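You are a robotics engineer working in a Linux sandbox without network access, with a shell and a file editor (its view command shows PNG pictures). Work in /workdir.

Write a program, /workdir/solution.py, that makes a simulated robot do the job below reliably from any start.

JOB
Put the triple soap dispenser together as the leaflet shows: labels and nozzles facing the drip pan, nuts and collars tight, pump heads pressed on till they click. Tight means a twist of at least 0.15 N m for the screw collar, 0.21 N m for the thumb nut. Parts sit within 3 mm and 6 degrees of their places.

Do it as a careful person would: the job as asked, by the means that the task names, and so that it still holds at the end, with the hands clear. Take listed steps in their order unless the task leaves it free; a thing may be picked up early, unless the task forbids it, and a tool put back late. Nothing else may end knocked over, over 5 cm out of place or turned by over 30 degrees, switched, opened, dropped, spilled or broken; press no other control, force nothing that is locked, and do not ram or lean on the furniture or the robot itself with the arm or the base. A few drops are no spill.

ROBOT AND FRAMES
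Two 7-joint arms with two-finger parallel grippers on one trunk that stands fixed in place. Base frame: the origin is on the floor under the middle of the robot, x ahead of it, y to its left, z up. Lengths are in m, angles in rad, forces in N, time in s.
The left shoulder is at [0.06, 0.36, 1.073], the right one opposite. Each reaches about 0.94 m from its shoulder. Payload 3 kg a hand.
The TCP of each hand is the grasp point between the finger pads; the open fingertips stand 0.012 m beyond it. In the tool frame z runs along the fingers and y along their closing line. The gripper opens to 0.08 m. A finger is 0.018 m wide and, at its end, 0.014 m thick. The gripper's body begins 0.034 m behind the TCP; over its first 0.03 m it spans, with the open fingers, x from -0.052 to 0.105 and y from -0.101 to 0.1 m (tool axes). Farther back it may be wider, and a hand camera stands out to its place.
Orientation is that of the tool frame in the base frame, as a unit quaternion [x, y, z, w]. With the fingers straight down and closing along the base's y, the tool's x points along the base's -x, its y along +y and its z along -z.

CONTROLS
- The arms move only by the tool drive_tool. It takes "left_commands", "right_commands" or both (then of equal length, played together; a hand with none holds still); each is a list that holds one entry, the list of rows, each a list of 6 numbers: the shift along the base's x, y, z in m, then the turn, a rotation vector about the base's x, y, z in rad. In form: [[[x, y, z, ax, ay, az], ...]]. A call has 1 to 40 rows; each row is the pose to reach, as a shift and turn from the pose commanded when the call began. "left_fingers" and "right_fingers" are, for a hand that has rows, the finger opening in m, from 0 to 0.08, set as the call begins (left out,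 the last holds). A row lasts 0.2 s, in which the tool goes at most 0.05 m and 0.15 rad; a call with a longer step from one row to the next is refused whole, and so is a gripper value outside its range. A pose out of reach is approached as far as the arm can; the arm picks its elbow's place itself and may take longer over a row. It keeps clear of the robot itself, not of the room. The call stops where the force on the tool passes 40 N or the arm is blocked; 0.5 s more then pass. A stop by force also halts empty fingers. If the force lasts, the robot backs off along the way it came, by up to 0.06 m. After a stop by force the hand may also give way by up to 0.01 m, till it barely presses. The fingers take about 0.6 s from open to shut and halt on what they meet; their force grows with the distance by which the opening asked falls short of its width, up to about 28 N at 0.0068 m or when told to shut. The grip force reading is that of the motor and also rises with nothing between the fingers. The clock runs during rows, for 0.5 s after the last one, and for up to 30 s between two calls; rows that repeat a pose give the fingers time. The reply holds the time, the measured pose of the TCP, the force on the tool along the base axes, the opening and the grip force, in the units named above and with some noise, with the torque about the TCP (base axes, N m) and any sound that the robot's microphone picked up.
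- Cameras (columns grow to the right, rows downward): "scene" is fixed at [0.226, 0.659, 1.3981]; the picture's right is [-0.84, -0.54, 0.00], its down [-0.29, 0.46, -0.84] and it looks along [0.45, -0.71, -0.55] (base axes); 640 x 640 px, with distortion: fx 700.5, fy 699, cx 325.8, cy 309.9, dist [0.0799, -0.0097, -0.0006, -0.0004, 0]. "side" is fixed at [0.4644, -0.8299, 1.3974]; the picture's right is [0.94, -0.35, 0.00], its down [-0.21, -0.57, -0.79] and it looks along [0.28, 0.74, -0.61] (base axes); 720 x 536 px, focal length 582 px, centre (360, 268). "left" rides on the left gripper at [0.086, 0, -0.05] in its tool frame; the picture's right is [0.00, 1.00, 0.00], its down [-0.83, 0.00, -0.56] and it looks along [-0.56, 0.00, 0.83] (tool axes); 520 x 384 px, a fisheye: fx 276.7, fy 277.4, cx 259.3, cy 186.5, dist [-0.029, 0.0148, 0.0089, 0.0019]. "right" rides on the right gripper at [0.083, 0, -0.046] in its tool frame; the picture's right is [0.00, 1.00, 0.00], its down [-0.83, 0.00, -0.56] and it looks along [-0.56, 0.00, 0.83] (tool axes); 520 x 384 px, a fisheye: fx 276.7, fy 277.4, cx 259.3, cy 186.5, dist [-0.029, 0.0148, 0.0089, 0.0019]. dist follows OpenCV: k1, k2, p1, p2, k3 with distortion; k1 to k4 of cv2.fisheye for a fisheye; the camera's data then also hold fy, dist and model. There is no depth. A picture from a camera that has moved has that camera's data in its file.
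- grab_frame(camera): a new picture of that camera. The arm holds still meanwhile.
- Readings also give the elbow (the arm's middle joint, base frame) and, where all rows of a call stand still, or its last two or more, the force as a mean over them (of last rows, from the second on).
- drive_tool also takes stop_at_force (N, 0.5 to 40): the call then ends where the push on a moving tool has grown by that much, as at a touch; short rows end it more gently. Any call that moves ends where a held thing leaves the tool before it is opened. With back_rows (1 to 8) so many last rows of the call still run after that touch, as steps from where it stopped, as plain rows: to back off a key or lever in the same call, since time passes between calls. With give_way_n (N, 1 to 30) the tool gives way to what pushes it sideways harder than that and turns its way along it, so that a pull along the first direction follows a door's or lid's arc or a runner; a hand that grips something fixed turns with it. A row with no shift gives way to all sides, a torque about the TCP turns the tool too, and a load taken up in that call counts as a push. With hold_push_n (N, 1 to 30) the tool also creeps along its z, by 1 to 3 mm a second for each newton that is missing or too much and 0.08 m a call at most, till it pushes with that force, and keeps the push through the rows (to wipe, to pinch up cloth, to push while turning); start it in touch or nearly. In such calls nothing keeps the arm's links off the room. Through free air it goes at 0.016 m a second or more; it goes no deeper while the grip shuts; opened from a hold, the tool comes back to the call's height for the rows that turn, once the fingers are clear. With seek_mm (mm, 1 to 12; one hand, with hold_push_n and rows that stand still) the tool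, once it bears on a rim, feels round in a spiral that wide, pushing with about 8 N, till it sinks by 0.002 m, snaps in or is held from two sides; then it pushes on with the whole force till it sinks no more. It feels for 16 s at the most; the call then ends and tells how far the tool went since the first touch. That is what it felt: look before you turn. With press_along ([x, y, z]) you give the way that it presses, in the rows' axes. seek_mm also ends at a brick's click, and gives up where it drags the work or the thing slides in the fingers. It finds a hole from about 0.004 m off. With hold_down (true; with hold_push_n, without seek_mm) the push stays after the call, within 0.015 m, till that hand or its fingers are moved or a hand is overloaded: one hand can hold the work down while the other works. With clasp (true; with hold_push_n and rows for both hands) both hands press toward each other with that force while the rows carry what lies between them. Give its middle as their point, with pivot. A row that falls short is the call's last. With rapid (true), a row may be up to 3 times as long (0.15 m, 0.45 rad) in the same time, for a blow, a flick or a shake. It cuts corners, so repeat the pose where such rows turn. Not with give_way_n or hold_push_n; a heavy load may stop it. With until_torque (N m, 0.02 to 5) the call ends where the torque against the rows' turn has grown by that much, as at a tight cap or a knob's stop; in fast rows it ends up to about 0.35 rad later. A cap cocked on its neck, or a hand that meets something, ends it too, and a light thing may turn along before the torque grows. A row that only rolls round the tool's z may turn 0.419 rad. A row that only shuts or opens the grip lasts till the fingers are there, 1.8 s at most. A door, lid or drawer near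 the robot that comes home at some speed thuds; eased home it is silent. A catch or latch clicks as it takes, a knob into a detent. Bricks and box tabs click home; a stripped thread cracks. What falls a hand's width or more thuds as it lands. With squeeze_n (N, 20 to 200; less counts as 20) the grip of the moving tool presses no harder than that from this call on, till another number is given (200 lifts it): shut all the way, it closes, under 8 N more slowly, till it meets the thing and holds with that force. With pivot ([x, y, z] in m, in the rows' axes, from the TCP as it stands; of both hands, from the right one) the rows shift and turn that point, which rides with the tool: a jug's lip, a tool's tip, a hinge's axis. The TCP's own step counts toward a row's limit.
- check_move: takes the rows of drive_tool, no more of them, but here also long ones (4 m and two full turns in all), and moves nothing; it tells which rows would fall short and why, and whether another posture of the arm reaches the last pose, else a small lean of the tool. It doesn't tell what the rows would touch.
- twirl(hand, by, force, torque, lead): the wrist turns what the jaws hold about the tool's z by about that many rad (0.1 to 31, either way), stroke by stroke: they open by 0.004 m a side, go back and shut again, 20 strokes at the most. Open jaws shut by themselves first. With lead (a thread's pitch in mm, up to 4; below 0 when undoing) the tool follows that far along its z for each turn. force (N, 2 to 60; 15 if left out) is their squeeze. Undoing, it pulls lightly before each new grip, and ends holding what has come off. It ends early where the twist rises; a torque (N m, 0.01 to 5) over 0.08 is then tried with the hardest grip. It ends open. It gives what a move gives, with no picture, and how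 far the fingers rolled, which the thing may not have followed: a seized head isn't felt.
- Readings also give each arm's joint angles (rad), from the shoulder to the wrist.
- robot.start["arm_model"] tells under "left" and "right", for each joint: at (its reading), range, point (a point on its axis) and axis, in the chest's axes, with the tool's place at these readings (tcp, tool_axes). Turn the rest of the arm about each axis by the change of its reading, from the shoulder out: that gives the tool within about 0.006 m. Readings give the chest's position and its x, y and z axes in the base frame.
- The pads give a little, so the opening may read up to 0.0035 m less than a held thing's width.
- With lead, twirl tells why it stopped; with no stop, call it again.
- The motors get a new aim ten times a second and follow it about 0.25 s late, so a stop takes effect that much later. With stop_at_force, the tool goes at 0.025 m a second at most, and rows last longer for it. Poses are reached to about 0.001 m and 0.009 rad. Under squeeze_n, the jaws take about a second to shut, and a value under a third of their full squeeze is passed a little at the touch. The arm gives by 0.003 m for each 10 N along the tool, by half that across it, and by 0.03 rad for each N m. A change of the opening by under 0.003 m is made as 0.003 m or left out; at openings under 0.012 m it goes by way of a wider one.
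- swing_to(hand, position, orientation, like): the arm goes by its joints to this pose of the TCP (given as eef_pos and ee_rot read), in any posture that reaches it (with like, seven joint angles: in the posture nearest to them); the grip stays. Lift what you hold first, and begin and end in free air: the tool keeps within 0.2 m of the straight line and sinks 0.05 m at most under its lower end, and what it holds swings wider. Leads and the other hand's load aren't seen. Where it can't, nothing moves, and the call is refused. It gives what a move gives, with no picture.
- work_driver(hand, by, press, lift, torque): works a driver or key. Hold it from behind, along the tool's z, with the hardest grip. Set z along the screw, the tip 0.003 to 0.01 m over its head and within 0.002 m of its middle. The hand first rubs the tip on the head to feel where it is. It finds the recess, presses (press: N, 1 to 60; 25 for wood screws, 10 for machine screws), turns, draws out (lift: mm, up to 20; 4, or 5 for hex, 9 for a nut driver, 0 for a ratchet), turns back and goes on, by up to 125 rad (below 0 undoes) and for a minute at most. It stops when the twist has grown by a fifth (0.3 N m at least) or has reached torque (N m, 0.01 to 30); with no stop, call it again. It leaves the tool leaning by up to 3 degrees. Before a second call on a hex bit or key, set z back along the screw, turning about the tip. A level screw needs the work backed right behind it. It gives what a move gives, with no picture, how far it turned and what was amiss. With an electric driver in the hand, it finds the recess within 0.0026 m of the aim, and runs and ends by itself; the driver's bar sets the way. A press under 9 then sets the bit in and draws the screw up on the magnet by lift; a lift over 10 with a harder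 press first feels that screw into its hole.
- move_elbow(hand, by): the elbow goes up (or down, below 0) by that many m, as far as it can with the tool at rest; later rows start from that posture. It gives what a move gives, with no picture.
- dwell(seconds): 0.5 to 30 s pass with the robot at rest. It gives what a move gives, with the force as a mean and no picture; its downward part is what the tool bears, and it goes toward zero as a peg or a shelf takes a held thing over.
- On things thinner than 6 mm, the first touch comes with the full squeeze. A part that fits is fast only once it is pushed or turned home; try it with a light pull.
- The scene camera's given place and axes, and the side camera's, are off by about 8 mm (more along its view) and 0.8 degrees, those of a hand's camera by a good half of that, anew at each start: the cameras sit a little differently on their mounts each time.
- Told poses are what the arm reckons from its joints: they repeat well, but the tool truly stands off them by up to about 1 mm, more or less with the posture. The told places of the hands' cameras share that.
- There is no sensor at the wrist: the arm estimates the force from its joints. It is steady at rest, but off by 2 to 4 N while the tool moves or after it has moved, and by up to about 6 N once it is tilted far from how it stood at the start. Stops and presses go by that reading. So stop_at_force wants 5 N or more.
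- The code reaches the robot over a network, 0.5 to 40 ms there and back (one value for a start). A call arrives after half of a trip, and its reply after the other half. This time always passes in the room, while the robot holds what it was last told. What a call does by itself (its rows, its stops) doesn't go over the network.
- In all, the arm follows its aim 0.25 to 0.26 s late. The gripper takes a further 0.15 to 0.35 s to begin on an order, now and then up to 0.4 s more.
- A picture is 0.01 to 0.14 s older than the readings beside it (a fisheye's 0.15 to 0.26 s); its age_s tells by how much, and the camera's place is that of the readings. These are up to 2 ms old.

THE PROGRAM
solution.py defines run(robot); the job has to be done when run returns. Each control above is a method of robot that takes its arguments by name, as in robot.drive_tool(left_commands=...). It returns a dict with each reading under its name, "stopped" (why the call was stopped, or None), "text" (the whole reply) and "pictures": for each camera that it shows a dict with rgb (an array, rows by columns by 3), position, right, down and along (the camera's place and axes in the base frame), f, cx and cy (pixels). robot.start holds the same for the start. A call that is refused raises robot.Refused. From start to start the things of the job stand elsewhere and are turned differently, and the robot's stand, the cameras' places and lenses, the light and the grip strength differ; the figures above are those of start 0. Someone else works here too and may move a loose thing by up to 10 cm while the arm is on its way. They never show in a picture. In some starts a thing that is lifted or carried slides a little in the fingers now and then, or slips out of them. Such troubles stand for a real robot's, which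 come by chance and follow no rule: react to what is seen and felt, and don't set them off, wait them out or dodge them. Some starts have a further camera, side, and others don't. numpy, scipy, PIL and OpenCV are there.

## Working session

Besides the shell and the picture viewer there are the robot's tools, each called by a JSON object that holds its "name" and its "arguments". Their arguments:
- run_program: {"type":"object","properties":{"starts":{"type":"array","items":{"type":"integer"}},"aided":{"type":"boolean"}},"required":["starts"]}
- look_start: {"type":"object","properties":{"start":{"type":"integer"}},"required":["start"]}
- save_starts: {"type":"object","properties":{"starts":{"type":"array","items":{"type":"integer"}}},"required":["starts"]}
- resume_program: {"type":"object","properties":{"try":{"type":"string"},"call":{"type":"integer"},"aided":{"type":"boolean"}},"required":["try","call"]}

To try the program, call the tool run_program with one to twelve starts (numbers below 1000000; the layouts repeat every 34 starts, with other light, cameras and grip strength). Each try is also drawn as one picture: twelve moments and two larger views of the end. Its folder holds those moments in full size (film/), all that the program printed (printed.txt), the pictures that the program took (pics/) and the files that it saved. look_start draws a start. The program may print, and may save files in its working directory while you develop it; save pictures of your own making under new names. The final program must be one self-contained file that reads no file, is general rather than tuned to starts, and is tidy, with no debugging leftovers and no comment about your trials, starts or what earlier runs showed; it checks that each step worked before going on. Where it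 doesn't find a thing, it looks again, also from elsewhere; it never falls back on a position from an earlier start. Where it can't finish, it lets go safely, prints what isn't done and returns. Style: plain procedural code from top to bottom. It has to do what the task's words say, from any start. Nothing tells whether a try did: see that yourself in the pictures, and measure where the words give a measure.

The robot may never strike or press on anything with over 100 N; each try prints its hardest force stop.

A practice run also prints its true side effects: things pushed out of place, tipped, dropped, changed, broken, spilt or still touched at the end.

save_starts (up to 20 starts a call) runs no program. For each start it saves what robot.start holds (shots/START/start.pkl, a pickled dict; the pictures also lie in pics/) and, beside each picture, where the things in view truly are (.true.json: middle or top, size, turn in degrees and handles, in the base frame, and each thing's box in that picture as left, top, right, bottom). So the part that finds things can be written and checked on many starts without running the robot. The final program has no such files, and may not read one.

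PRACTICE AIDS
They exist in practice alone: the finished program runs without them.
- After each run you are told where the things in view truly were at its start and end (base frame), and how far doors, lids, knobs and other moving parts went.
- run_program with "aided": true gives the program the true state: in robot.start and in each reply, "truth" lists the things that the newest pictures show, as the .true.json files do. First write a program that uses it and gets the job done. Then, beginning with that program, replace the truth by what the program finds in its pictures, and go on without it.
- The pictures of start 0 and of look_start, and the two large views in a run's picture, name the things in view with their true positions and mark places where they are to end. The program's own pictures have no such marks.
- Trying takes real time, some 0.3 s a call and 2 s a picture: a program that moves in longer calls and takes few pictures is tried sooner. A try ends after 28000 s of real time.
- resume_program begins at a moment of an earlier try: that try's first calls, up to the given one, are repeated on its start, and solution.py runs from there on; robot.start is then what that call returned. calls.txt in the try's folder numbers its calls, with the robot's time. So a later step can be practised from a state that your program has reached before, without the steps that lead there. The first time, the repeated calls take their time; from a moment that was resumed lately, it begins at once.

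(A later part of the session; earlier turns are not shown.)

View /workdir/v/o.png

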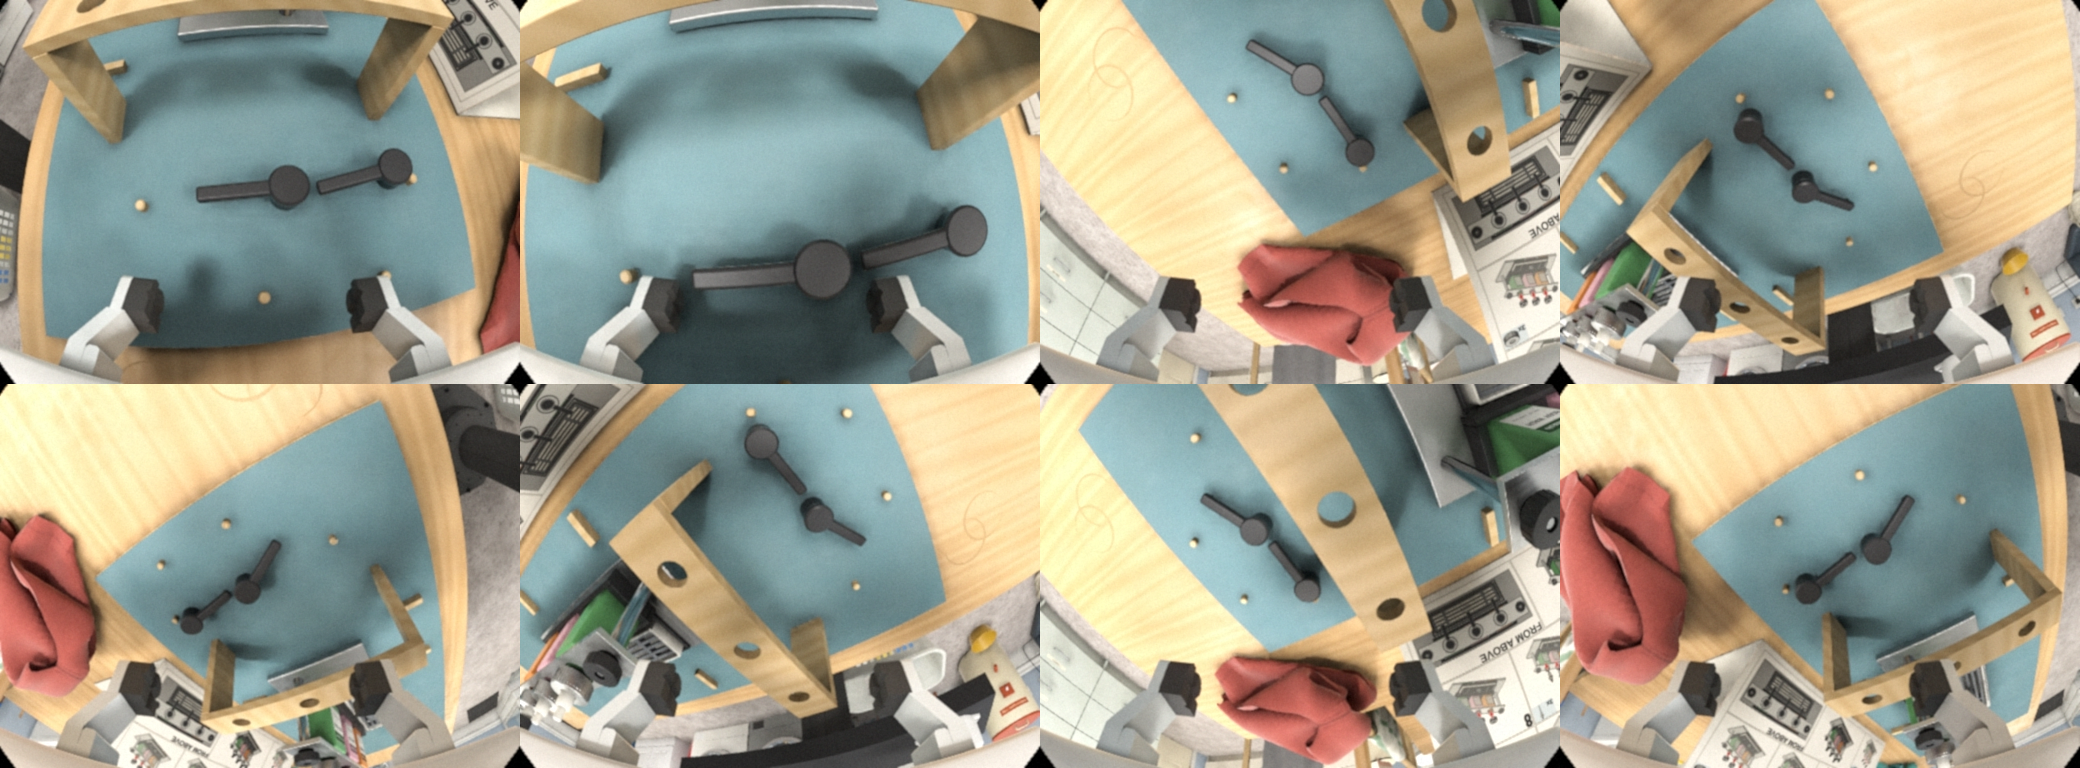

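```bash
cd /workdir && cat src/a_head.py src/b_move.py src/c_shapes.py
```

```text
"""Assembles the triple soap dispenser with two arms, guided by the hand cameras."""
import functools
import itertools

import cv2
import numpy as np
from scipy.optimize import least_squares
from scipy.spatial.transform import Rotation

HANDS = ('left', 'right')
SHOULDER = {'left': np.array([0.06, 0.36, 1.073]), 'right': np.array([0.06, -0.36, 1.073])}
SIDE = {'left': 1, 'right': -1}
LONGEST_STRETCH = 0.714
UP = np.array([0.0, 0.0, 1.0])

state = {}


# ---------------------------------------------------------------- poses

def turn(axis, angle):
    return Rotation.from_rotvec(np.asarray(axis, float) * angle).as_matrix()


def pose(position=(0, 0, 0), rotation=None):
    matrix = np.eye(4)
    matrix[:3, 3] = position
    if rotation is not None:
        matrix[:3, :3] = rotation
    return matrix


def shifted(matrix, shift):
    return pose(shift) @ matrix


def nudged(matrix, step):
    """The pose after a shift and a turn, both given in its own axes."""
    return matrix @ pose(step[:3], Rotation.from_rotvec(step[3:]).as_matrix())


def apply(matrix, points):
    return points @ matrix[:3, :3].T + matrix[:3, 3]


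def gap(a, b):
    """Distance and angle between two poses."""
    cosine = (np.trace(a[:3, :3].T @ b[:3, :3]) - 1) / 2
    return np.linalg.norm(a[:3, 3] - b[:3, 3]), np.arccos(np.clip(cosine, -1, 1))


def unit(vectors):
    return vectors / (np.linalg.norm(vectors, axis=-1, keepdims=True) + 1e-12)


def swing(one, other):
    """The shortest turn that takes one direction to the other."""
    axis = np.cross(one, other)
    return turn(unit(axis), np.arctan2(np.linalg.norm(axis), one @ other))


def downward(yaw=0.0, lean=0.0):
    """Tool axes with the fingers down; at yaw 0 the camera is on the robot's side, and lean lowers it."""
    return turn(UP, yaw) @ turn((0, 1, 0), -lean) @ np.diag([-1.0, 1.0, -1.0])


# ---------------------------------------------------------------- arms

class Mishap(Exception):
    """A step did not go as planned."""


class Slip(Mishap):
    """The part has left the fingers."""


def call(control, **arguments):
    try:
        reply = getattr(state['robot'], control)(**arguments)
    except state['robot'].Refused as refusal:
        raise Mishap(str(refusal)) from refusal
    state['readings'].update(reply)
    return reply


def tool_pose(hand):
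    readings = state['readings']
    return pose(readings[hand + '_eef_pos'], Rotation.from_quat(readings[hand + '_ee_rot']).as_matrix())


def opening(hand):
    return state['readings'][hand + '_width']


def wrist_point(hand, tools):
    """Where the forearm ends when the hand is at these poses."""
    along = tools[..., :3, 2]
    flange = tools[..., :3, 3] - 0.207 * along
    inward = SHOULDER[hand] - flange
    return flange + 0.088 * unit(inward - along * np.sum(inward * along, axis=-1, keepdims=True))


def wrist_roll(hand, tools):
    """The last joint's angle, about, counted from the middle of its range."""
    seen = np.einsum('...ij,...i->...j', tools[..., :3, :3], SHOULDER[hand] - tools[..., :3, 3])
    angle = np.arctan2(seen[..., 1], seen[..., 0]) + SIDE[hand] * np.pi / 4
    return (angle + np.pi) % (2 * np.pi) - np.pi


def stretch(hand, tools):
    return np.linalg.norm(wrist_point(hand, tools) - SHOULDER[hand], axis=-1)


def wrist_bend(hand, tools):
    """How far the hand stays from lining up with the forearm, where the wrist would flip, while it leans over to these poses."""
    reach = wrist_point(hand, tools) - SHOULDER[hand]
    length = np.linalg.norm(reach, axis=-1, keepdims=True)
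    slope = np.arccos(np.minimum(1, (length ** 2 + 0.0476) / (0.786 * length))) + 0.21 - np.arcsin(reach[..., 2:] / length)
    forearm, lean = unit(reach[..., :2]) * np.cos(slope), tools[..., :2, 2]
    along = np.sum(forearm * lean, axis=-1, keepdims=True) / (np.sum(lean ** 2, axis=-1, keepdims=True) + 1e-9)
    return np.linalg.norm(forearm - np.clip(along, 0, 1) * lean, axis=-1)


def in_reach(hand, tools):
    return (stretch(hand, tools) < LONGEST_STRETCH) & (abs(wrist_roll(hand, tools)) < 2.7)


def between(hand, start, end, step, angle_step=0.14):
    """Poses on the straight way from start to end; the wrist rolls the way its range allows."""
    tilt = Rotation.from_matrix(swing(start[:3, 2], end[:3, 2])).as_rotvec()
    rest = (turn(tilt, 1) @ start[:3, :3]).T @ end[:3, :3]
    roll = np.arctan2(rest[1, 0], rest[0, 0])
    roll += 2 * np.pi * round((wrist_roll(hand, start) - wrist_roll(hand, end) - roll) / (2 * np.pi))
    count = int(max(1, np.ceil(gap(start, end)[0] / step), np.ceil(np.hypot(roll, np.linalg.norm(tilt)) / angle_step)))
    return [pose(start[:3, 3] + part * (end[:3, 3] - start[:3, 3]),
                 turn(tilt, part) @ start[:3, :3] @ turn(UP, roll * part))
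            for part in np.arange(1, count + 1) / count]


def as_rows(start, poses):
    return [[*map(float, p[:3, 3] - start[:3, 3]),
             *map(float, Rotation.from_matrix(p[:3, :3] @ start[:3, :3].T).as_rotvec())] for p in poses]


def forget_aim(hand):
    """After a touch the commanded pose is unknown; it is learnt again from the next free moves."""
    state['aim'][hand] = tool_pose(hand)
    state['free moves'][hand] = 0


def move(hand, *targets, step=0.045, angle_step=0.14, fingers=None, **options):
    """Drives the hand through the targets. Returns why it was stopped, or None."""
    poses = []
    for start, end in zip((state['aim'][hand], *targets), targets):
        poses += between(hand, start, end, step, angle_step)
    if fingers is not None:
        options[hand + '_fingers'] = float(fingers)
    for first in range(0, len(poses), 20):
        chunk = poses[first:first + 20]
        reply = call('drive_tool', **{hand + '_commands': [as_rows(state['aim'][hand], chunk)]}, **options)
        state['aim'][hand] = chunk[-1]
        if reply['stopped']:
            forget_aim(hand)
            return reply['stopped']
    state['free moves'][hand] += 1
    miss = np.linalg.inv(targets[-1]) @ tool_pose(hand)
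    trust = 1.0 if gap(np.eye(4), miss)[0] > 0.002 else max(0.25, 1 / state['free moves'][hand])
    state['aim'][hand] = nudged(targets[-1], trust * np.r_[miss[:3, 3], Rotation.from_matrix(miss[:3, :3]).as_rotvec()])
    return None


# ---------------------------------------------------------------- shapes
# A solid is [centre x, y, z, half size x, y, z, round]; round ones are cylinders along z.
# A shape's 'solids' hide and collide; its 'outline' holds the edges that show well in a picture.

def box(x, y, z):
    ranges = np.array([r if np.ndim(r) else (-r, r) for r in (x, y, z)], float)
    return [*ranges.mean(1), *(np.ptp(ranges, axis=1) / 2), 0]


def cylinder(radius, z, x=0.0, y=0.0):
    return [x, y, np.mean(z), radius, radius, np.ptp(z) / 2, 1]


def top_of(solid):
    return [*solid[:2], solid[2] + solid[5], *solid[3:5], 0, solid[6]]


def ring(radius, z, y=0.0):
    return cylinder(radius, (z, z), y=y)


def shape(outlined, plain=(), marks=()):
    return dict(outline=np.array([*outlined, *marks]), solids=np.array([*outlined, *plain]))


TABLE_HEIGHT = 0.74
MAT_THICKNESS = 0.009
POCKETS = {'shampoo': 0.07, 'conditioner': 0.0, 'body wash': -0.07}
POSTS = (-0.13, 0.13)
HOLDERS = {'pump': [(x, -0.223, 0.104) for x in (-0.111, -0.045, 0.021)], 'bar': [(0.083, 0, 0.012)], 'grate': [(-0.16, -0.114, 0.01)]}
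PEGS = [(x, -0.29) for x in (-0.115, -0.025, 0.065)] + [(x, -0.35) for x in (-0.045, 0.045)]
MAT = box((-0.2045, 0.1135), 0.379, (-MAT_THICKNESS, 0))
TABLE = box((-0.245, 0.4), 0.6, (-0.04, -MAT_THICKNESS))
LEAFLET = [box((0.138 + 0.575 * z, 0.4), 0.225, (z, z + 0.03)) for z in np.arange(-0.01, 0.26, 0.03)]
CLOTHS = [box((0.16, 0.4), 0.55, (-MAT_THICKNESS, 0.025)), box((0.2, 0.4), 0.55, (0.025, 0.08))]
PLATE = box((-0.095, 0.035), 0.15, (0, 0.0115))
BLOCK = box(0.031, 0.105, (0.0135, 0.034))
SUPPORTS = [*[box((-0.179, -0.139), (y - 0.0035, y + 0.0035), (0, 0.01)) for y in (-0.169, -0.059)],
            *[box((0.058, 0.108), (y - 0.0035, y + 0.0035), (0, 0.012)) for y in (-0.1, 0.1)]]
RACK = box((-0.146, 0.055), (-0.241, -0.205), (0.097, 0.1045))
PAN = box(0.0248, 0.0952, (0, 0.0177))
GRATE = box(0.0198, 0.0902, (0, 0.0105))
TAB = box(0.0026, 0.012, (0.01, 0.028))
BAR = box(0.0222, 0.1452, (0, 0.0061))

# The base's frame lies under its middle pocket, with x away from the drip pan; the mat's lies where the base is set out.
# A part's frame lies under its middle, with the label or nozzle toward -x.
SHAPES = {
    'base': shape([BLOCK, *[cylinder(0.006, (0.0125, 0.105), y=y) for y in POSTS],
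                   *[cylinder(0.0035, (0.105, 0.1257), y=y) for y in POSTS]], [PLATE], [top_of(PLATE)]),
    'mat': shape([RACK], [*SUPPORTS, *[cylinder(0.0035, (0, 0.008), x, y) for x, y in PEGS],
                          *[box((x, x + 0.01), (-0.241, -0.205), (0, 0.097)) for x in (-0.146, 0.045)]], [top_of(MAT)]),
    'table': shape([], [MAT, TABLE]),
    'backdrop': shape([], [*CLOTHS, *LEAFLET]),
    'pan': shape([PAN], marks=[box(0.0222, 0.0926, (0.0177, 0.0177))]),
    'grate': shape([], [GRATE, TAB], [top_of(GRATE), top_of(TAB), *[box(0.0162, (y - 0.003, y + 0.003), (0.0105, 0.0105)) for y in (-0.055, 0.055)],
                                      box(0.0163, 0.0847, (0.0105, 0.0105))]),
    'flask': shape([box(0.0234, 0.0234, (0, 0.0912)), cylinder(0.0128, (0.093, 0.1163))], marks=[ring(0.0091, 0.116)]),
    'bar': shape([], [BAR], [top_of(BAR), *[ring(0.0139, 0.0061, y) for y in POCKETS.values()], *[ring(0.0038, 0.0061, y) for y in POSTS]]),
    'nut': shape([cylinder(0.0139, (0.007, 0.0175))], [cylinder(0.008, (0, 0.007))], [ring(0.0041, 0.0172), ring(0.008, 0.0001)]),
    'pump': shape([cylinder(0.0074, (-0.027, 0)), cylinder(0.0127, (0, 0.003)), cylinder(0.0069, (0.003, 0.0185)),
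                   cylinder(0.0038, (0.0185, 0.03)), cylinder(0.0022, (-0.1, -0.037))], [cylinder(0.005, (-0.037, -0.027))]),
    'collar': shape([cylinder(0.0179, (0, 0.017))], marks=[ring(0.007, 0.0175), ring(0.0145, 0.0001)]),
    'head': shape([cylinder(0.01, (0, 0.016)), cylinder(0.012, (0.0163, 0.0195)), box((-0.0517, -0.012), 0.0042, (0.014, 0.0195))],
                  [cylinder(0.0025, (0.01, 0.014), x=-0.047)]),
}
SHAPES['base on mat'] = {key: np.vstack([SHAPES['base'][key], SHAPES['mat'][key]]) for key in ('outline', 'solids')}


def finger_solids(width):
    return np.array([box(x, sorted((side * (width / 2 + inner), side * (width / 2 + outer))), z)
                     for side in (1, -1) for x, inner, outer, z in
                     ((0.009, 0, 0.0145, (-0.008, 0.012)), (0.01, 0.002, 0.021, (-0.02, -0.008)),
                      (0.011, 0.006, 0.028, (-0.034, -0.02)))])


FINGERTIP = 0.0125
CAMERA = np.array([0.085, 0, -0.048])
HAND_SOLIDS = np.array([box(0.021, 0.101, (-0.06, -0.034)), box(0.032, 0.101, (-0.112, -0.06)),
                        box((-0.053, -0.02), 0.015, (-0.087, -0.042)), box((0.02, 0.112), 0.014, (-0.085, -0.045)),
                        cylinder(0.046, (-0.25, -0.112))])


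def distance_to(solids, points):
    """Distance of each point from the nearest solid, below zero inside."""
    offset = abs(points[:, None] - solids[:, :3])
    is_round = solids[:, 6] > 0
    offset[:, is_round, 0] = np.hypot(offset[:, is_round, 0], offset[:, is_round, 1])
    offset[:, is_round, 1] = 0
    beyond = offset - solids[:, 3:6]
    return (np.linalg.norm(np.maximum(beyond, 0), axis=2) + np.minimum(beyond.max(2), 0)).min(1)


def hidden_by(solids, points, eye):
    """Tells for each point whether a solid lies between it and the eye."""
    start = points[:, None] - solids[:, :3]
    ray = (eye - points)[:, None] + 1e-9
    half = solids[:, 3:6] - 0.0004
    a, b = (-half - start) / ray, (half - start) / ray
    near, far = np.minimum(a, b).max(2), np.maximum(a, b).min(2)
    flat = np.sum(ray[..., :2] ** 2, axis=2)
    middle = -np.sum(start[..., :2] * ray[..., :2], axis=2) / flat
    chord = middle ** 2 - (np.sum(start[..., :2] ** 2, axis=2) - half[:, 0] ** 2) / flat
    reach = np.where(solids[:, 6] > 0, np.sign(chord) * np.sqrt(abs(chord)), np.inf)
    return (np.maximum(np.maximum(near, middle - reach), 0) < np.minimum(np.minimum(far, middle + reach), 1)).any(1)


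def line_samples(a, b, spacing):
    length = np.linalg.norm(b - a)
    count = int(np.clip(length / spacing, 1, 24))
    return np.c_[a + (b - a) * (np.arange(count)[:, None] + 0.5) / count, np.tile((b - a) / length, (count, 1))]


def ring_samples(x, y, z, radius, spacing):
    angles = np.linspace(0, 2 * np.pi, int(max(8, 2 * np.pi * radius / spacing)), endpoint=False)
    cos, sin = np.cos(angles), np.sin(angles)
    return np.c_[x + radius * cos, y + radius * sin, z + 0 * cos, -sin, cos, 0 * cos]


def edge_samples(kind, eye, spacing):
    """Points and tangents on the edges of a shape as seen from the eye, all in its own frame."""
    samples = []
    for solid in SHAPES[kind]['outline']:
        centre, half = solid[:3], solid[3:6]
        if solid[6] and not half[2]:
            samples.append(ring_samples(*centre, half[0], spacing))
        elif solid[6]:
            samples += [ring_samples(*centre[:2], centre[2] + end * half[2], half[0], spacing) for end in (1, -1)]
            toward = eye[:2] - centre[:2]
            for side in (1, -1):
                angle = np.arctan2(toward[1], toward[0]) + side * np.arccos(min(1, half[0] / np.linalg.norm(toward)))
                rim = centre + half[0] * np.array([np.cos(angle), np.sin(angle), 0])
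                samples.append(line_samples(rim - half * UP, rim + half * UP, spacing))
        else:
            for axis, first, second in itertools.product(range(3), (1, -1), (1, -1)):
                a, b = (np.roll((end, first, second), axis) for end in (-0.92, 0.92))
                if half[2] or a[2] == 1:
                    samples.append(line_samples(centre + half * a, centre + half * b, spacing))
    return np.vstack(samples)


def surface_points(solids, spacing):
    """Points all over the outside of the solids."""
    parts = []
    for solid in solids:
        axes = [np.linspace(-1, 1, 1 + int(np.ceil(2 * half / spacing))) for half in solid[3:6]]
        points = np.stack(np.meshgrid(*axes), axis=-1).reshape(-1, 3)
        points = points[abs(points).max(1) == 1]
        if solid[6]:
            points[:, :2] = unit(points[:, :2]) * abs(points[:, :2]).max(1, keepdims=True)
        parts.append(solid[:3] + points * solid[3:6])
    points = np.vstack(parts)
    return points[distance_to(solids, points) > -1e-4]


SKIN = {kind: surface_points(SHAPES[kind]['solids'], 0.004) for kind in ('pan', 'grate', 'flask', 'bar', 'nut', 'pump', 'collar', 'head')}


def middle(thing):
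    return apply(thing['pose'], SHAPES[thing['kind']]['solids'][0, :3])


def known_parts(but=None):
    return [part for part in state['parts'] if not part['lost'] and (but is None or part['number'] != but['number'])]


def scenery(but=None):
    """What can hide a part from the cameras."""
    return [state['mat'], state['base'], *known_parts(but)]


def obstacles(but=None):
    return [dict(state['mat'], kind='table'), dict(state['mat'], kind='backdrop'), *scenery(but)]


def parts_named(name):
    return [part for part in state['parts'] if part['name'] == name]
```

```bash
cd /workdir && cat src/h_act.py src/z_main.py src/zz_dev.py
```

```text
# ---------------------------------------------------------------- handling parts

# How far above its seat a part may stop and still be in it, and by what turns to try again if it isn't.
SEAT_PLAY = {'pan': 0.0022, 'grate': 0.0035, 'flask': 0.007, 'bar': 0.006, 'nut': 0.004, 'pump': 0.005, 'collar': 0.004, 'head': 0.004}
RETRY_TURN = {'pan': 0.01, 'grate': 0.008, 'flask': 0.035, 'bar': 0.005}
RETRIES = [(0, 0, 0), (0.002, 0, 1), (-0.002, 0, -1), (0, 0.0025, 1.5), (0, -0.0025, -1.5)]
# The twist to screw to, and the thread's pitch in mm.
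THREADS = {'nut': (0.29, 1.25), 'collar': (0.22, 3)}
# How far a part goes down from its seat when it is made fast.
TRAVEL = {'nut': 0.007, 'collar': 0.006, 'head': 0.006}


def set_fingers(hand, width):
    move(hand, *[state['aim'][hand]] * 5, fingers=width)


def push(hand, rows, **options):
    """Pushes straight down with a set force and then takes the load off the arm. Returns the push's reply."""
    reply = call('drive_tool', **{hand + '_commands': [[[0.0] * 6] * rows]}, press_along=[0, 0, -1], **options)
    for _ in range(5):
        force = np.array(state['readings'][hand + '_ft_force'])
        if np.linalg.norm(force) < 6:
            break
        call('drive_tool', **{hand + '_commands': [[[*map(float, force * (0.00015, 0.00015, 0.0003)), 0.0, 0.0, 0.0]]]})
    forget_aim(hand)
    return reply


def confirm(part, views, spread=0.003):
    """Refits a part in pictures from close by. Raises a mishap if it isn't where it was."""
    trial, others = dict(part), scenery(part)
    tilt = 0.08 if part['kind'] == 'head' else 0.005
    share = refit(trial, views, others, (spread, spread, 0.0005 if len(views) == 1 else spread, tilt, tilt, 0.04))
    colour = coloured_share(trial, views, others)
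    note('confirm', part['name'], share, colour, edge_evidence(trial, views, others), 1000 * (middle(trial) - middle(part)), against_truth(trial))  # DEV
    if share < (0.2 if part['doubted'] else 0.3) or colour < 0.3 and edge_evidence(trial, views, others) < 0.33:
        part.update(lost=True, doubted=True)
        raise Mishap('the %s is not where it was' % part['name'])
    part['pose'] = trial['pose']
    if part['kind'] == 'flask':
        read_label(part, views)
        if gap(trial['pose'], part['pose'])[1] > 0.1:
            raise Mishap('the label is on another side')


def grip_pose(part, grip, planned):
    """The hand's pose for a grip on the part as it now lies; a round part's own turn doesn't count."""
    tool = part['pose'] @ grip['tool']
    return pose(tool[:3, 3], planned[:3, :3]) if part['kind'] in ROUND else tool


def reach_for(hand, part, grip, way):
    """Brings the open fingers around a part, looking at it on the way."""
    back = (way['hover'] - way['tool'])[:3, 3]
    use(hand)
    travel(hand, shifted(grip_pose(part, grip, way['tool']), back), fingers=grip['open'])
    confirm(part, [look(hand)])
    tool = grip_pose(part, grip, way['tool'])
    state['retreat'] = back
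    move(hand, shifted(tool, 0.9 * back), step=0.02)
    if move(hand, tool, step=0.02, stop_at_force=8) and gap(tool_pose(hand), tool)[0] > 0.002:
        part['lost'] = True
        raise bump(hand, 'the fingers met something on their way to the %s' % part['name'])
    confirm(part, [look(hand)], 0.0015)
    tool = grip_pose(part, grip, tool)
    if gap(tool, tool_pose(hand))[0] > 0.0008:
        move(hand, tool, step=0.01, stop_at_force=8)


def take_hold(hand, part, grip):
    """Shuts the fingers on the part and returns its pose in the hand."""
    set_fingers(hand, 0)
    note('gripped', part['name'], opening(hand), grip['width'], state['readings'][hand + '_grip_force'], state['readings'][hand + '_ft_force'])  # DEV
    if abs(opening(hand) - grip['width']) > 0.0035 or opening(hand) < 0.001:
        state['setbacks'].append((hand, tool_pose(hand)))
        set_fingers(hand, grip['open'])
        part['lost'] = True
        raise Mishap('the fingers did not close on the %s' % part['name'])
    error = np.linalg.inv(tool_pose(hand)) @ part['pose'] @ grip['tool']
    turned = Rotation.from_matrix(error[:3, :3]).as_rotvec()
    return nudged(np.eye(4), np.r_[error[:3, 3] * (1, 0, 1), turned * (0, 1, 1)]) @ np.linalg.inv(grip['tool'])


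def check_hold(plan, stopped):
    """Raises a mishap if the part has left the fingers."""
    if opening(plan['hand']) < max(0.001, plan['grip']['width'] - 0.015) or 'left the tool' in (stopped or ''):
        plan['part'].update(pose=tool_pose(plan['hand']) @ plan['held'], lost=True, fallen=True)
        state['carrying'] = None
        raise Slip('the %s slipped out of the fingers' % plan['part']['name'])
    return stopped


def carry(plan, *targets, **options):
    """Moves the hand that holds a part; nothing but a wanted touch may stop it."""
    stopped = check_hold(plan, move(plan['hand'], *targets, **options))
    if stopped and 'stop_at_force' not in options:
        raise bump(plan['hand'], stopped)
    return stopped


def refit_held(plan):
    """Looks whether the part has slid in the fingers."""
    view = look(plan['hand'])
    part = dict(plan['part'], pose=view['tool'] @ plan['held'])
    share = refit(part, [view], [], (0.0015, 0.0006, 0.003, 0.012, 0.04, 0.03), view['tool'])
    fitted = np.linalg.inv(view['tool']) @ part['pose']
    change = fitted @ np.linalg.inv(plan['held'])  # DEV
    note('held', part['name'], share, 1000 * change[:3, 3], np.degrees(Rotation.from_matrix(change[:3, :3]).as_rotvec()), against_truth(part), view['width'])  # DEV
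    if share > 0.25:
        plan['held'] = fitted


def feel_into_seat(plan, place):
    """Feels around with the held part while it keeps sinking toward its seat; this may drag the base."""
    hand, kind = plan['hand'], plan['part']['kind']
    state['base doubted'] = True
    height = (tool_pose(hand) @ plan['held'] - place)[2, 3]
    for _ in range(4):
        check_hold(plan, push(hand, 3, hold_push_n=8, seek_mm=3 if kind == 'pan' else 4)['stopped'])
        miss = (tool_pose(hand) @ plan['held'] - place)[:3, 3]
        note('sought', kind, 1000 * miss)  # DEV
        if miss[2] < SEAT_PLAY[kind] or miss[2] > height - 0.0015 or np.linalg.norm(miss[:2]) > 0.005:
            break
        height = miss[2]


def put_down(plan, place, way, snug):
    """Carries the held part to a place and lowers it until it bears. Tells whether it went all the way."""
    hand, part, kind = plan['hand'], plan['part'], plan['part']['kind']
    rise = (way['lifted'] - way['tool'])[2, 3] + 0.002

    def tool_at(height, aside=(0, 0), yaw=0):
        return shifted(turned_about(place, place[:3, 3], turn(UP, yaw)), (*aside, height)) @ np.linalg.inv(plan['held'])

    def miss():
        return (tool_pose(hand) @ plan['held'] - place)[:3, 3]

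    above = shifted(tool_at(0), (way['out'] - way['tool'])[:3, 3])
    for corner in route(hand, tool_pose(hand), above, opening(hand), obstacles(part), apply(plan['held'], SKIN[kind])):
        carry(plan, corner, step=0.03)
    check_arrival(hand, above)
    found = None
    for *aside, turns in RETRIES if snug else RETRIES[:1]:
        refit_held(plan)
        aside, yaw = aside if found is None else found, turns * RETRY_TURN.get(kind, 0) * (found is None)
        carry(plan, tool_at(rise, aside, yaw), step=0.015, stop_at_force=8)
        carry(plan, tool_at(-0.005, aside, yaw), step=0.004, stop_at_force=6)
        note('lowered', part['name'], 1000 * miss()[2], bool(state['readings']['stopped']), 1000 * np.array(aside))  # DEV
        if not snug:
            return miss()[2] < 0.012
        first = miss()[2]
        if first > SEAT_PLAY[kind]:
            feel_into_seat(plan, place)
        astray = np.linalg.norm(miss()[:2]) > 0.008
        if abs(miss()[2]) < SEAT_PLAY[kind] and not astray:
            if kind in ('pan', 'grate') and np.linalg.norm(miss()[:2]) > 0.0015:
                carry(plan, tool_at(miss()[2] + 0.0005), step=0.002, stop_at_force=6)
            return True
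        tipped = tool_pose(hand)[:3, :3] @ tool_at(0)[:3, :3].T
        found = miss()[:2] - 0.0012 * unit(tipped[2, :2]) if first - miss()[2] > 0.002 and found is None else None
        carry(plan, shifted(tool_pose(hand), (rise - miss()[2]) * UP), step=0.01)
        if astray:
            break
        carry(plan, tool_at(rise + 0.004), step=0.01)
    return False


def let_go(plan, way):
    hand = plan['hand']
    set_fingers(hand, plan['grip']['release'])
    state['carrying'] = None
    move(hand, shifted(tool_pose(hand), (way['hover'] - way['tool'])[:3, 3]), step=0.015)


def transfer(plan):
    """Carries out a planned transfer; a part that can't get to its goal is put back. Looks where it has ended."""
    hand, part, goal, way = plan['hand'], plan['part'], plan['goal'], plan['pick']
    note('PLAN', part['name'], hand, plan['cost'], 'spare' if goal['spare'] else 'seat', way['tool'][:3, 2:].T, plan['place']['tool'][:3, 2:].T, plan['grip']['width'])  # DEV
    place = shifted(goal['pose'], use(hand))
    reach_for(hand, part, plan['grip'], way)
    plan['held'] = take_hold(hand, part, plan['grip'])
    gripped, mounted = tool_pose(hand), part['mounted']
    part.update(mounted=False, fast=False, haunts=[part['pose'], place])
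    state.update(retreat=None, carrying=plan)
    try:
        carry(plan, *[shifted(gripped, (way[corner] - way['tool'])[:3, 3]) for corner in ('lifted', 'out')], step=0.015)
        if not put_down(plan, place, plan['place'], not goal['spare']):
            raise Mishap('the %s did not go into its seat' % part['name'])
        way, mounted = plan['place'], not goal['spare']
    except Slip:
        raise
    except Mishap as mishap:
        note('MISHAP', str(mishap))  # DEV
        state['setbacks'].append((hand, plan['place']['tool']))
        state['base doubted'] = True
        place = part['pose']
        carry(plan, shifted(tool_pose(hand), 0.02 * UP), step=0.01, stop_at_force=15)
        put_down(plan, place, way, part['kind'] == 'pump')
    let_go(plan, way)
    state['leeway'] = 1.0
    part.update(pose=place, doubted=False, mounted=mounted, haunts=[])
    confirm(part, check_base(part) if mounted and state['base doubted'] else [look(hand)], 0.0015)


def recover(mishap):
    """Gets the hand empty and clear after a mishap; what it still holds is lowered until it bears."""
    note('MISHAP', str(mishap))  # DEV
    hand, plan = state['hand'], state['carrying']
    if plan:
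        move(hand, shifted(tool_pose(hand), (TABLE_HEIGHT - tool_pose(hand)[2, 3]) * UP), step=0.01, stop_at_force=7)
        plan['part'].update(pose=tool_pose(hand) @ plan['held'], lost=True, fallen=True)
        let_go(plan, dict(tool=np.eye(4), hover=pose(0.06 * UP)))
    elif state['retreat'] is not None:
        move(hand, shifted(tool_pose(hand), state['retreat']), step=0.015)
    elif tool_pose(hand)[2, 3] < TABLE_HEIGHT + 0.22:
        move(hand, raised(hand, tool_pose(hand), tool_pose(hand)[2, 3] + 0.03), step=0.015)
    state['retreat'] = None


def persist(step, *arguments, tries=8):
    """Repeats a step until it gives a result, and recovers from mishaps on the way."""
    trouble = None
    for _ in range(tries):
        try:
            if state['base doubted']:
                check_base()
            for part in state['parts']:
                if part['lost'] and not part['missing']:
                    locate(part)
            result = step(*arguments)
            if result:
                return result
        except Mishap as mishap:
            trouble = mishap
            recover(mishap)
    raise trouble or Mishap('it took too many tries')


def not_seen(name):
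    """The mishap of needing a part that hasn't been found, after which it is looked for again."""
    for part in parts_named(name):
        part['missing'] = False
    return Mishap('the %s is nowhere to be seen' % name)


def no_way(parts):
    """The mishap of finding no grip, after which the parts are looked at again and closer fits are allowed."""
    for part in parts:
        part['lost'] = True
    state['leeway'] = min(1.3, state['leeway'] + 0.1)
    return Mishap('there is no way to move the ' + parts[0]['name'])


def sits_at(part, support, offset):
    """Whether the part is in its seat at that offset from the support, loose or made fast."""
    kind = part['kind']
    goal = min(goals_at(kind, support, offset), key=lambda goal: gap(part['pose'], goal['pose'])[1])
    error = np.linalg.inv(goal['pose']) @ part['pose']
    if part['fast']:
        return np.linalg.norm(error[:3, 3]) < 0.02
    upright = error[2, 2] > (0.96 if kind in (*ROUND, 'head') else 0.996)
    facing = kind in ROUND or abs(np.arctan2(error[1, 0], error[0, 0])) < 0.075
    centred = np.linalg.norm(error[:2, 3]) < (0.0025 if kind == 'grate' else 0.004)
    return upright and facing and centred and -0.012 < error[2, 3] < SEAT_PLAY[kind]


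def fill_seat(name, support, offset):
    """Takes the next step toward having a part of that name fast in its seat. Returns the part once it is."""
    parts = [part for part in parts_named(name) if not part['lost'] and not part['done']]
    for part in parts:
        if sits_at(part, support, offset):
            part['mounted'] = True
            if name in TRAVEL:
                make_fast(part, support, offset)
            part['done'] = True
            return part
    if not parts:
        raise not_seen(name)
    if name in POCKETS:
        look_for_label(parts[0])
    plans = [plan_move(part, goals_at(part['kind'], support, offset)) for part in parts if part['mounted'] or not any(p['mounted'] for p in parts)]
    plan = min(filter(None, plans), key=lambda plan: plan['cost'], default=None) or next(filter(None, map(plan_clearing, parts)), None)
    if plan is None:
        raise no_way(parts)
    transfer(plan)
    return None


def install(name, support, offset):
    return persist(fill_seat, name, support, offset, tries=12)


def bring_bar_forward():
    """The bar lies behind the base, where the flasks would shut it in."""
    bar, = parts_named('bar')
    if bar['lost']:
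        raise not_seen('bar')
    if apply(np.linalg.inv(state['base']['pose']), middle(bar))[0] < 0.02:
        return True
    plan = plan_parking(bar)
    if plan is None:
        raise no_way([bar])
    transfer(plan)
    return False


def from_above(part, grip):
    """The hand and the way for an upright grip on a seated part."""
    things, choices = obstacles(part), []
    for hand, yaw in itertools.product(HANDS, np.radians(range(0, 360, 30))):
        tool = pose(apply(part['pose'], grip['tool'][:3, 3]), downward(yaw))
        cost = strain(hand, tool) + 0.3 * (hand != state['hand']) + 0.05 * abs(wrist_roll(hand, tool))
        choices.append((cost + tightness(hand, tool, grip['open'], things), hand, tool))
    _, hand, tool = min(choices, key=lambda choice: choice[0])
    return hand, dict(tool=tool, hover=shifted(tool, 0.06 * UP))


def tighten(part):
    """Screws a nut or a collar down. Tells whether it has become tight."""
    kind = part['kind']
    torque, lead = THREADS[kind]
    grip = dict(GRIPS[kind][0], tool=shifted(GRIPS[kind][0]['tool'], 0.0015 * UP))
    hand, way = from_above(part, grip)
    reach_for(hand, part, grip, way)
    start, sunk = state['aim'][hand], 0.0
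    part['fast'] = state['base doubted'] = True
    for _ in range(6):
        reply = call('twirl', hand=hand, by=10, torque=torque, lead=lead)
        forget_aim(hand)
        sunk = min(TRAVEL[kind], sunk + reply['fingers rolled'] * lead / (2000 * np.pi))
        note('twirl', kind, (reply['stopped'] or '')[-16:], reply['fingers rolled'], 1000 * (tool_pose(hand) - start)[:3, 3])  # DEV
        if reply['stopped']:
            break
        move(hand, shifted(start, -sunk * UP), angle_step=0.4)
    move(hand, shifted(tool_pose(hand), 0.06 * UP), step=0.02)
    state['retreat'] = None
    return 'torque asked for' in (reply['stopped'] or '')


def heard_snap(reply):
    return 'snap' in reply['text'] or 'click' in reply['text']


def press_home(head):
    """Presses a pump head on its stem with closed fingers, harder if need be. Tells whether it has snapped on."""
    hand, way = from_above(head, dict(tool=pose((0, 0, 0.02 + FINGERTIP)), open=0))
    tool = shifted(way['tool'], use(hand))
    travel(hand, shifted(tool, 0.03 * UP), fingers=0)
    move(hand, shifted(tool, -0.01 * UP), step=0.004, stop_at_force=6)
    snapped = any(heard_snap(push(hand, 12, hold_push_n=force)) for force in (24, 30))
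    if not snapped:
        move(hand, shifted(tool, -0.022 * UP), step=0.002)
        snapped = heard_snap(state['readings'])
        push(hand, 3, hold_push_n=5)
    sunk = (tool - tool_pose(hand))[2, 3]
    note('press', snapped, 1000 * sunk)  # DEV
    move(hand, shifted(tool_pose(hand), 0.07 * UP), step=0.02)
    head['fast'] |= snapped or 0.005 < sunk < 0.009
    return head['fast']


def make_fast(part, support, offset):
    """Screws or presses a seated part home, and looks whether it has gone all the way down."""
    kind = part['kind']
    home = press_home(part) if kind == 'head' else tighten(part)
    part['pose'] = shifted(part['pose'], (support['pose'][2, 3] + offset[2] - TRAVEL[kind] * part['fast'] - part['pose'][2, 3]) * UP)
    confirm(part, check_base(part), 0.002)
    height = part['pose'][2, 3] - support['pose'][2, 3] - offset[2] + TRAVEL[kind]
    note('home', kind, home, 1000 * height)  # DEV
    if not home or height > 0.0035:
        raise Mishap('the %s has not gone home' % kind)


# ---------------------------------------------------------------- the job

def get_ready():
    move('right', PARKED['right'], fingers=0.08)
    for hand in HANDS:
        get_bearings(hand)
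    for hand in HANDS[::-1]:
        persist(touch_down, hand)
    state['base doubted'] = True


def assemble():
    base = state['base']
    pan = install('pan', base, (-0.062, 0, 0.012))
    install('grate', pan, (0, 0, 0.004))
    persist(bring_bar_forward)
    flasks = [install(name, base, (0, y, 0.012)) for name, y in reversed(POCKETS.items())]
    install('bar', base, (0, 0, 0.104))
    for y in POSTS:
        install('nut', base, (0, y, 0.1175))
    pumps = [install('pump', flask, (0, 0, 0.116)) for flask in reversed(flasks)]
    for pump in reversed(pumps):
        install('collar', pump, (0, 0, -0.0065))
    for pump in pumps:
        install('head', pump, (0, 0, 0.024))


def stand_back():
    hand = state['hand']
    move(hand, raised(hand, tool_pose(hand), PARKED[hand][2, 3]), PARKED[hand])


def run(robot):
    names = [*POCKETS, 'bar', 'pan', *['collar'] * 3, *['pump'] * 3, 'grate', *['head'] * 3, *['nut'] * 2]
    parts = [dict(number=number, name=name, kind='flask' if name in POCKETS else name, side='left' if number < 8 else 'right',
                  pose=None, haunts=[], lost=True, missing=False, fallen=False, doubted=False, mounted=False, fast=False, done=False)
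             for number, name in enumerate(names)]
    state.update({'robot': robot, 'readings': dict(robot.start), 'aim': {}, 'free moves': {}, 'hand': 'left', 'retreat': None, 'carrying': None,
                  'mount': {hand: np.zeros(6) for hand in HANDS}, 'bias': {hand: np.zeros(3) for hand in HANDS},
                  'mat colour': {}, 'mat': dict(kind='mat', pose=None), 'base': dict(kind='base', pose=None),
                  'base doubted': False, 'tangled': False, 'leeway': 1.0, 'parts': parts, 'setbacks': [], 'random': np.random.default_rng(0)})
    for hand in HANDS:
        forget_aim(hand)
    try:
        get_ready()
        assemble()
    except Mishap as mishap:
        print('Stopped because %s. Not in place: %s.' % (mishap, ', '.join(part['name'] for part in parts if not part['done'])))
    stand_back()


# ---- DEV
import time as _time, pickle as _pickle, traceback as _tb
_RESUME = None
def _resumed(): assemble(); stand_back()
_NAME = {'pan': 'drip pan', 'grate': 'drip grate', 'bar': 'lock bar', 'nut': 'thumb nut', 'pump': 'dip tube pump', 'collar': 'screw collar', 'head': 'pump head'}
_MID = {'flask': (0, 0, .058), 'pump': (0, 0, -.035), 'bar': (0, 0, .003), 'pan': (0, 0, .009), 'grate': (0, 0, .014), 'collar': (0, 0, .0085), 'head': (-.02, 0, .01), 'nut': (0, 0, .0085)}
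_D = {'n': 0, 'truth': [], 'views': []}
def _f(a):
    if isinstance(a, (float, np.floating)): return '%.4g' % a if abs(a) < .1 else '%.2f' % a
    if isinstance(a, np.ndarray) or isinstance(a, list) and a and isinstance(a[0], (float, int)):
        a = np.array(a, float).ravel(); return '[' + ' '.join(('%.4f' if abs(a).max() < .05 else '%.3f' if abs(a).max() <= 1.1 and len(a) != 3 else '%.1f' if abs(a).max() > 1.1 else '%.3f') % x for x in a) + ']'
    return str(a)
def note(*a):
    line = '%d t%.0f ' % (_D['n'], state['readings']['t']) + ' '.join(map(_f, a))
    with open('log.txt', 'a') as f: f.write(line + '\n')
    if a[0] == 'MISHAP' and a[1] != _D.get('last'): print(line[:80]); _D['last'] = a[1]
def against_truth(p):
    T = [t for t in _D['truth'] if t['name'] == _NAME.get(p['name'], p['name'] + ' flask')]
    if not T: return ''
    c = apply(p['pose'], np.array(_MID[p['kind']])); t = min(T, key=lambda t: np.linalg.norm(c - t['centre']))
    yaw = (np.degrees(np.arctan2(p['pose'][1, 0], p['pose'][0, 0])) - t['yaw'] - 90 + 180) % 360 - 180
    return 'TRUTH(err %s tilt %.0f/%d%s)' % (_f(1000 * (c - t['centre']) + 1e-9).replace('000', ''), np.degrees(np.arccos(min(1, p['pose'][2, 2]))), t['tilt'], '' if p['kind'] in ROUND else ' dyaw %.0f' % yaw)
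class _Spy:
    def __init__(s, r): s.r = r; s.start = r.start; s.Refused = r.Refused
    def __getattr__(s, k):
        def f(**kw):
            r = getattr(s.r, k)(**kw); _D['n'] += 1
            if r.get('truth'): _D['truth'] = r['truth']['things'] if isinstance(r['truth'], dict) else r['truth']
            if 'heard' in r.get('text', ''): note('HEARD', k, r['text'][r['text'].index('heard'):][:60].replace('\n', ' '))
            if r.get('stopped') and 'changed by as much' not in r['stopped']: note('STOP', k, r['stopped'])
            return r
        return f
_look = look
def look(hand):
    v = _look(hand)
    _D['views'].append(dict(n=_D['n'], view={k: v[k] for k in v if k not in ('rgb', 'smooth', 'field')}, truth=_D['truth'], state=_pickle.dumps({k: state[k] for k in state if k not in ('robot', 'readings')})))
    return v
_run = run
def run(robot):
    t0 = _time.time()
    try:
        if _RESUME:
            r = robot.dwell(seconds=0.5); n = min(_RESUME, key=lambda n: abs(_RESUME[n][0] - r['t'])); _D['n'] = n + 1
            state.update(_pickle.loads(_RESUME[n][1]), robot=_Spy(robot), readings=dict(r)); _resumed()
        else: _run(_Spy(robot))
    except Exception: print(_tb.format_exc()[-900:]); note('CRASH', _tb.format_exc())
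    _pickle.dump(_D['views'], open('views.pkl', 'wb'))
    print('seated', sum(p['done'] for p in state['parts']), 'calls', _D['n'], 'real %.0f' % (_time.time() - t0))
```

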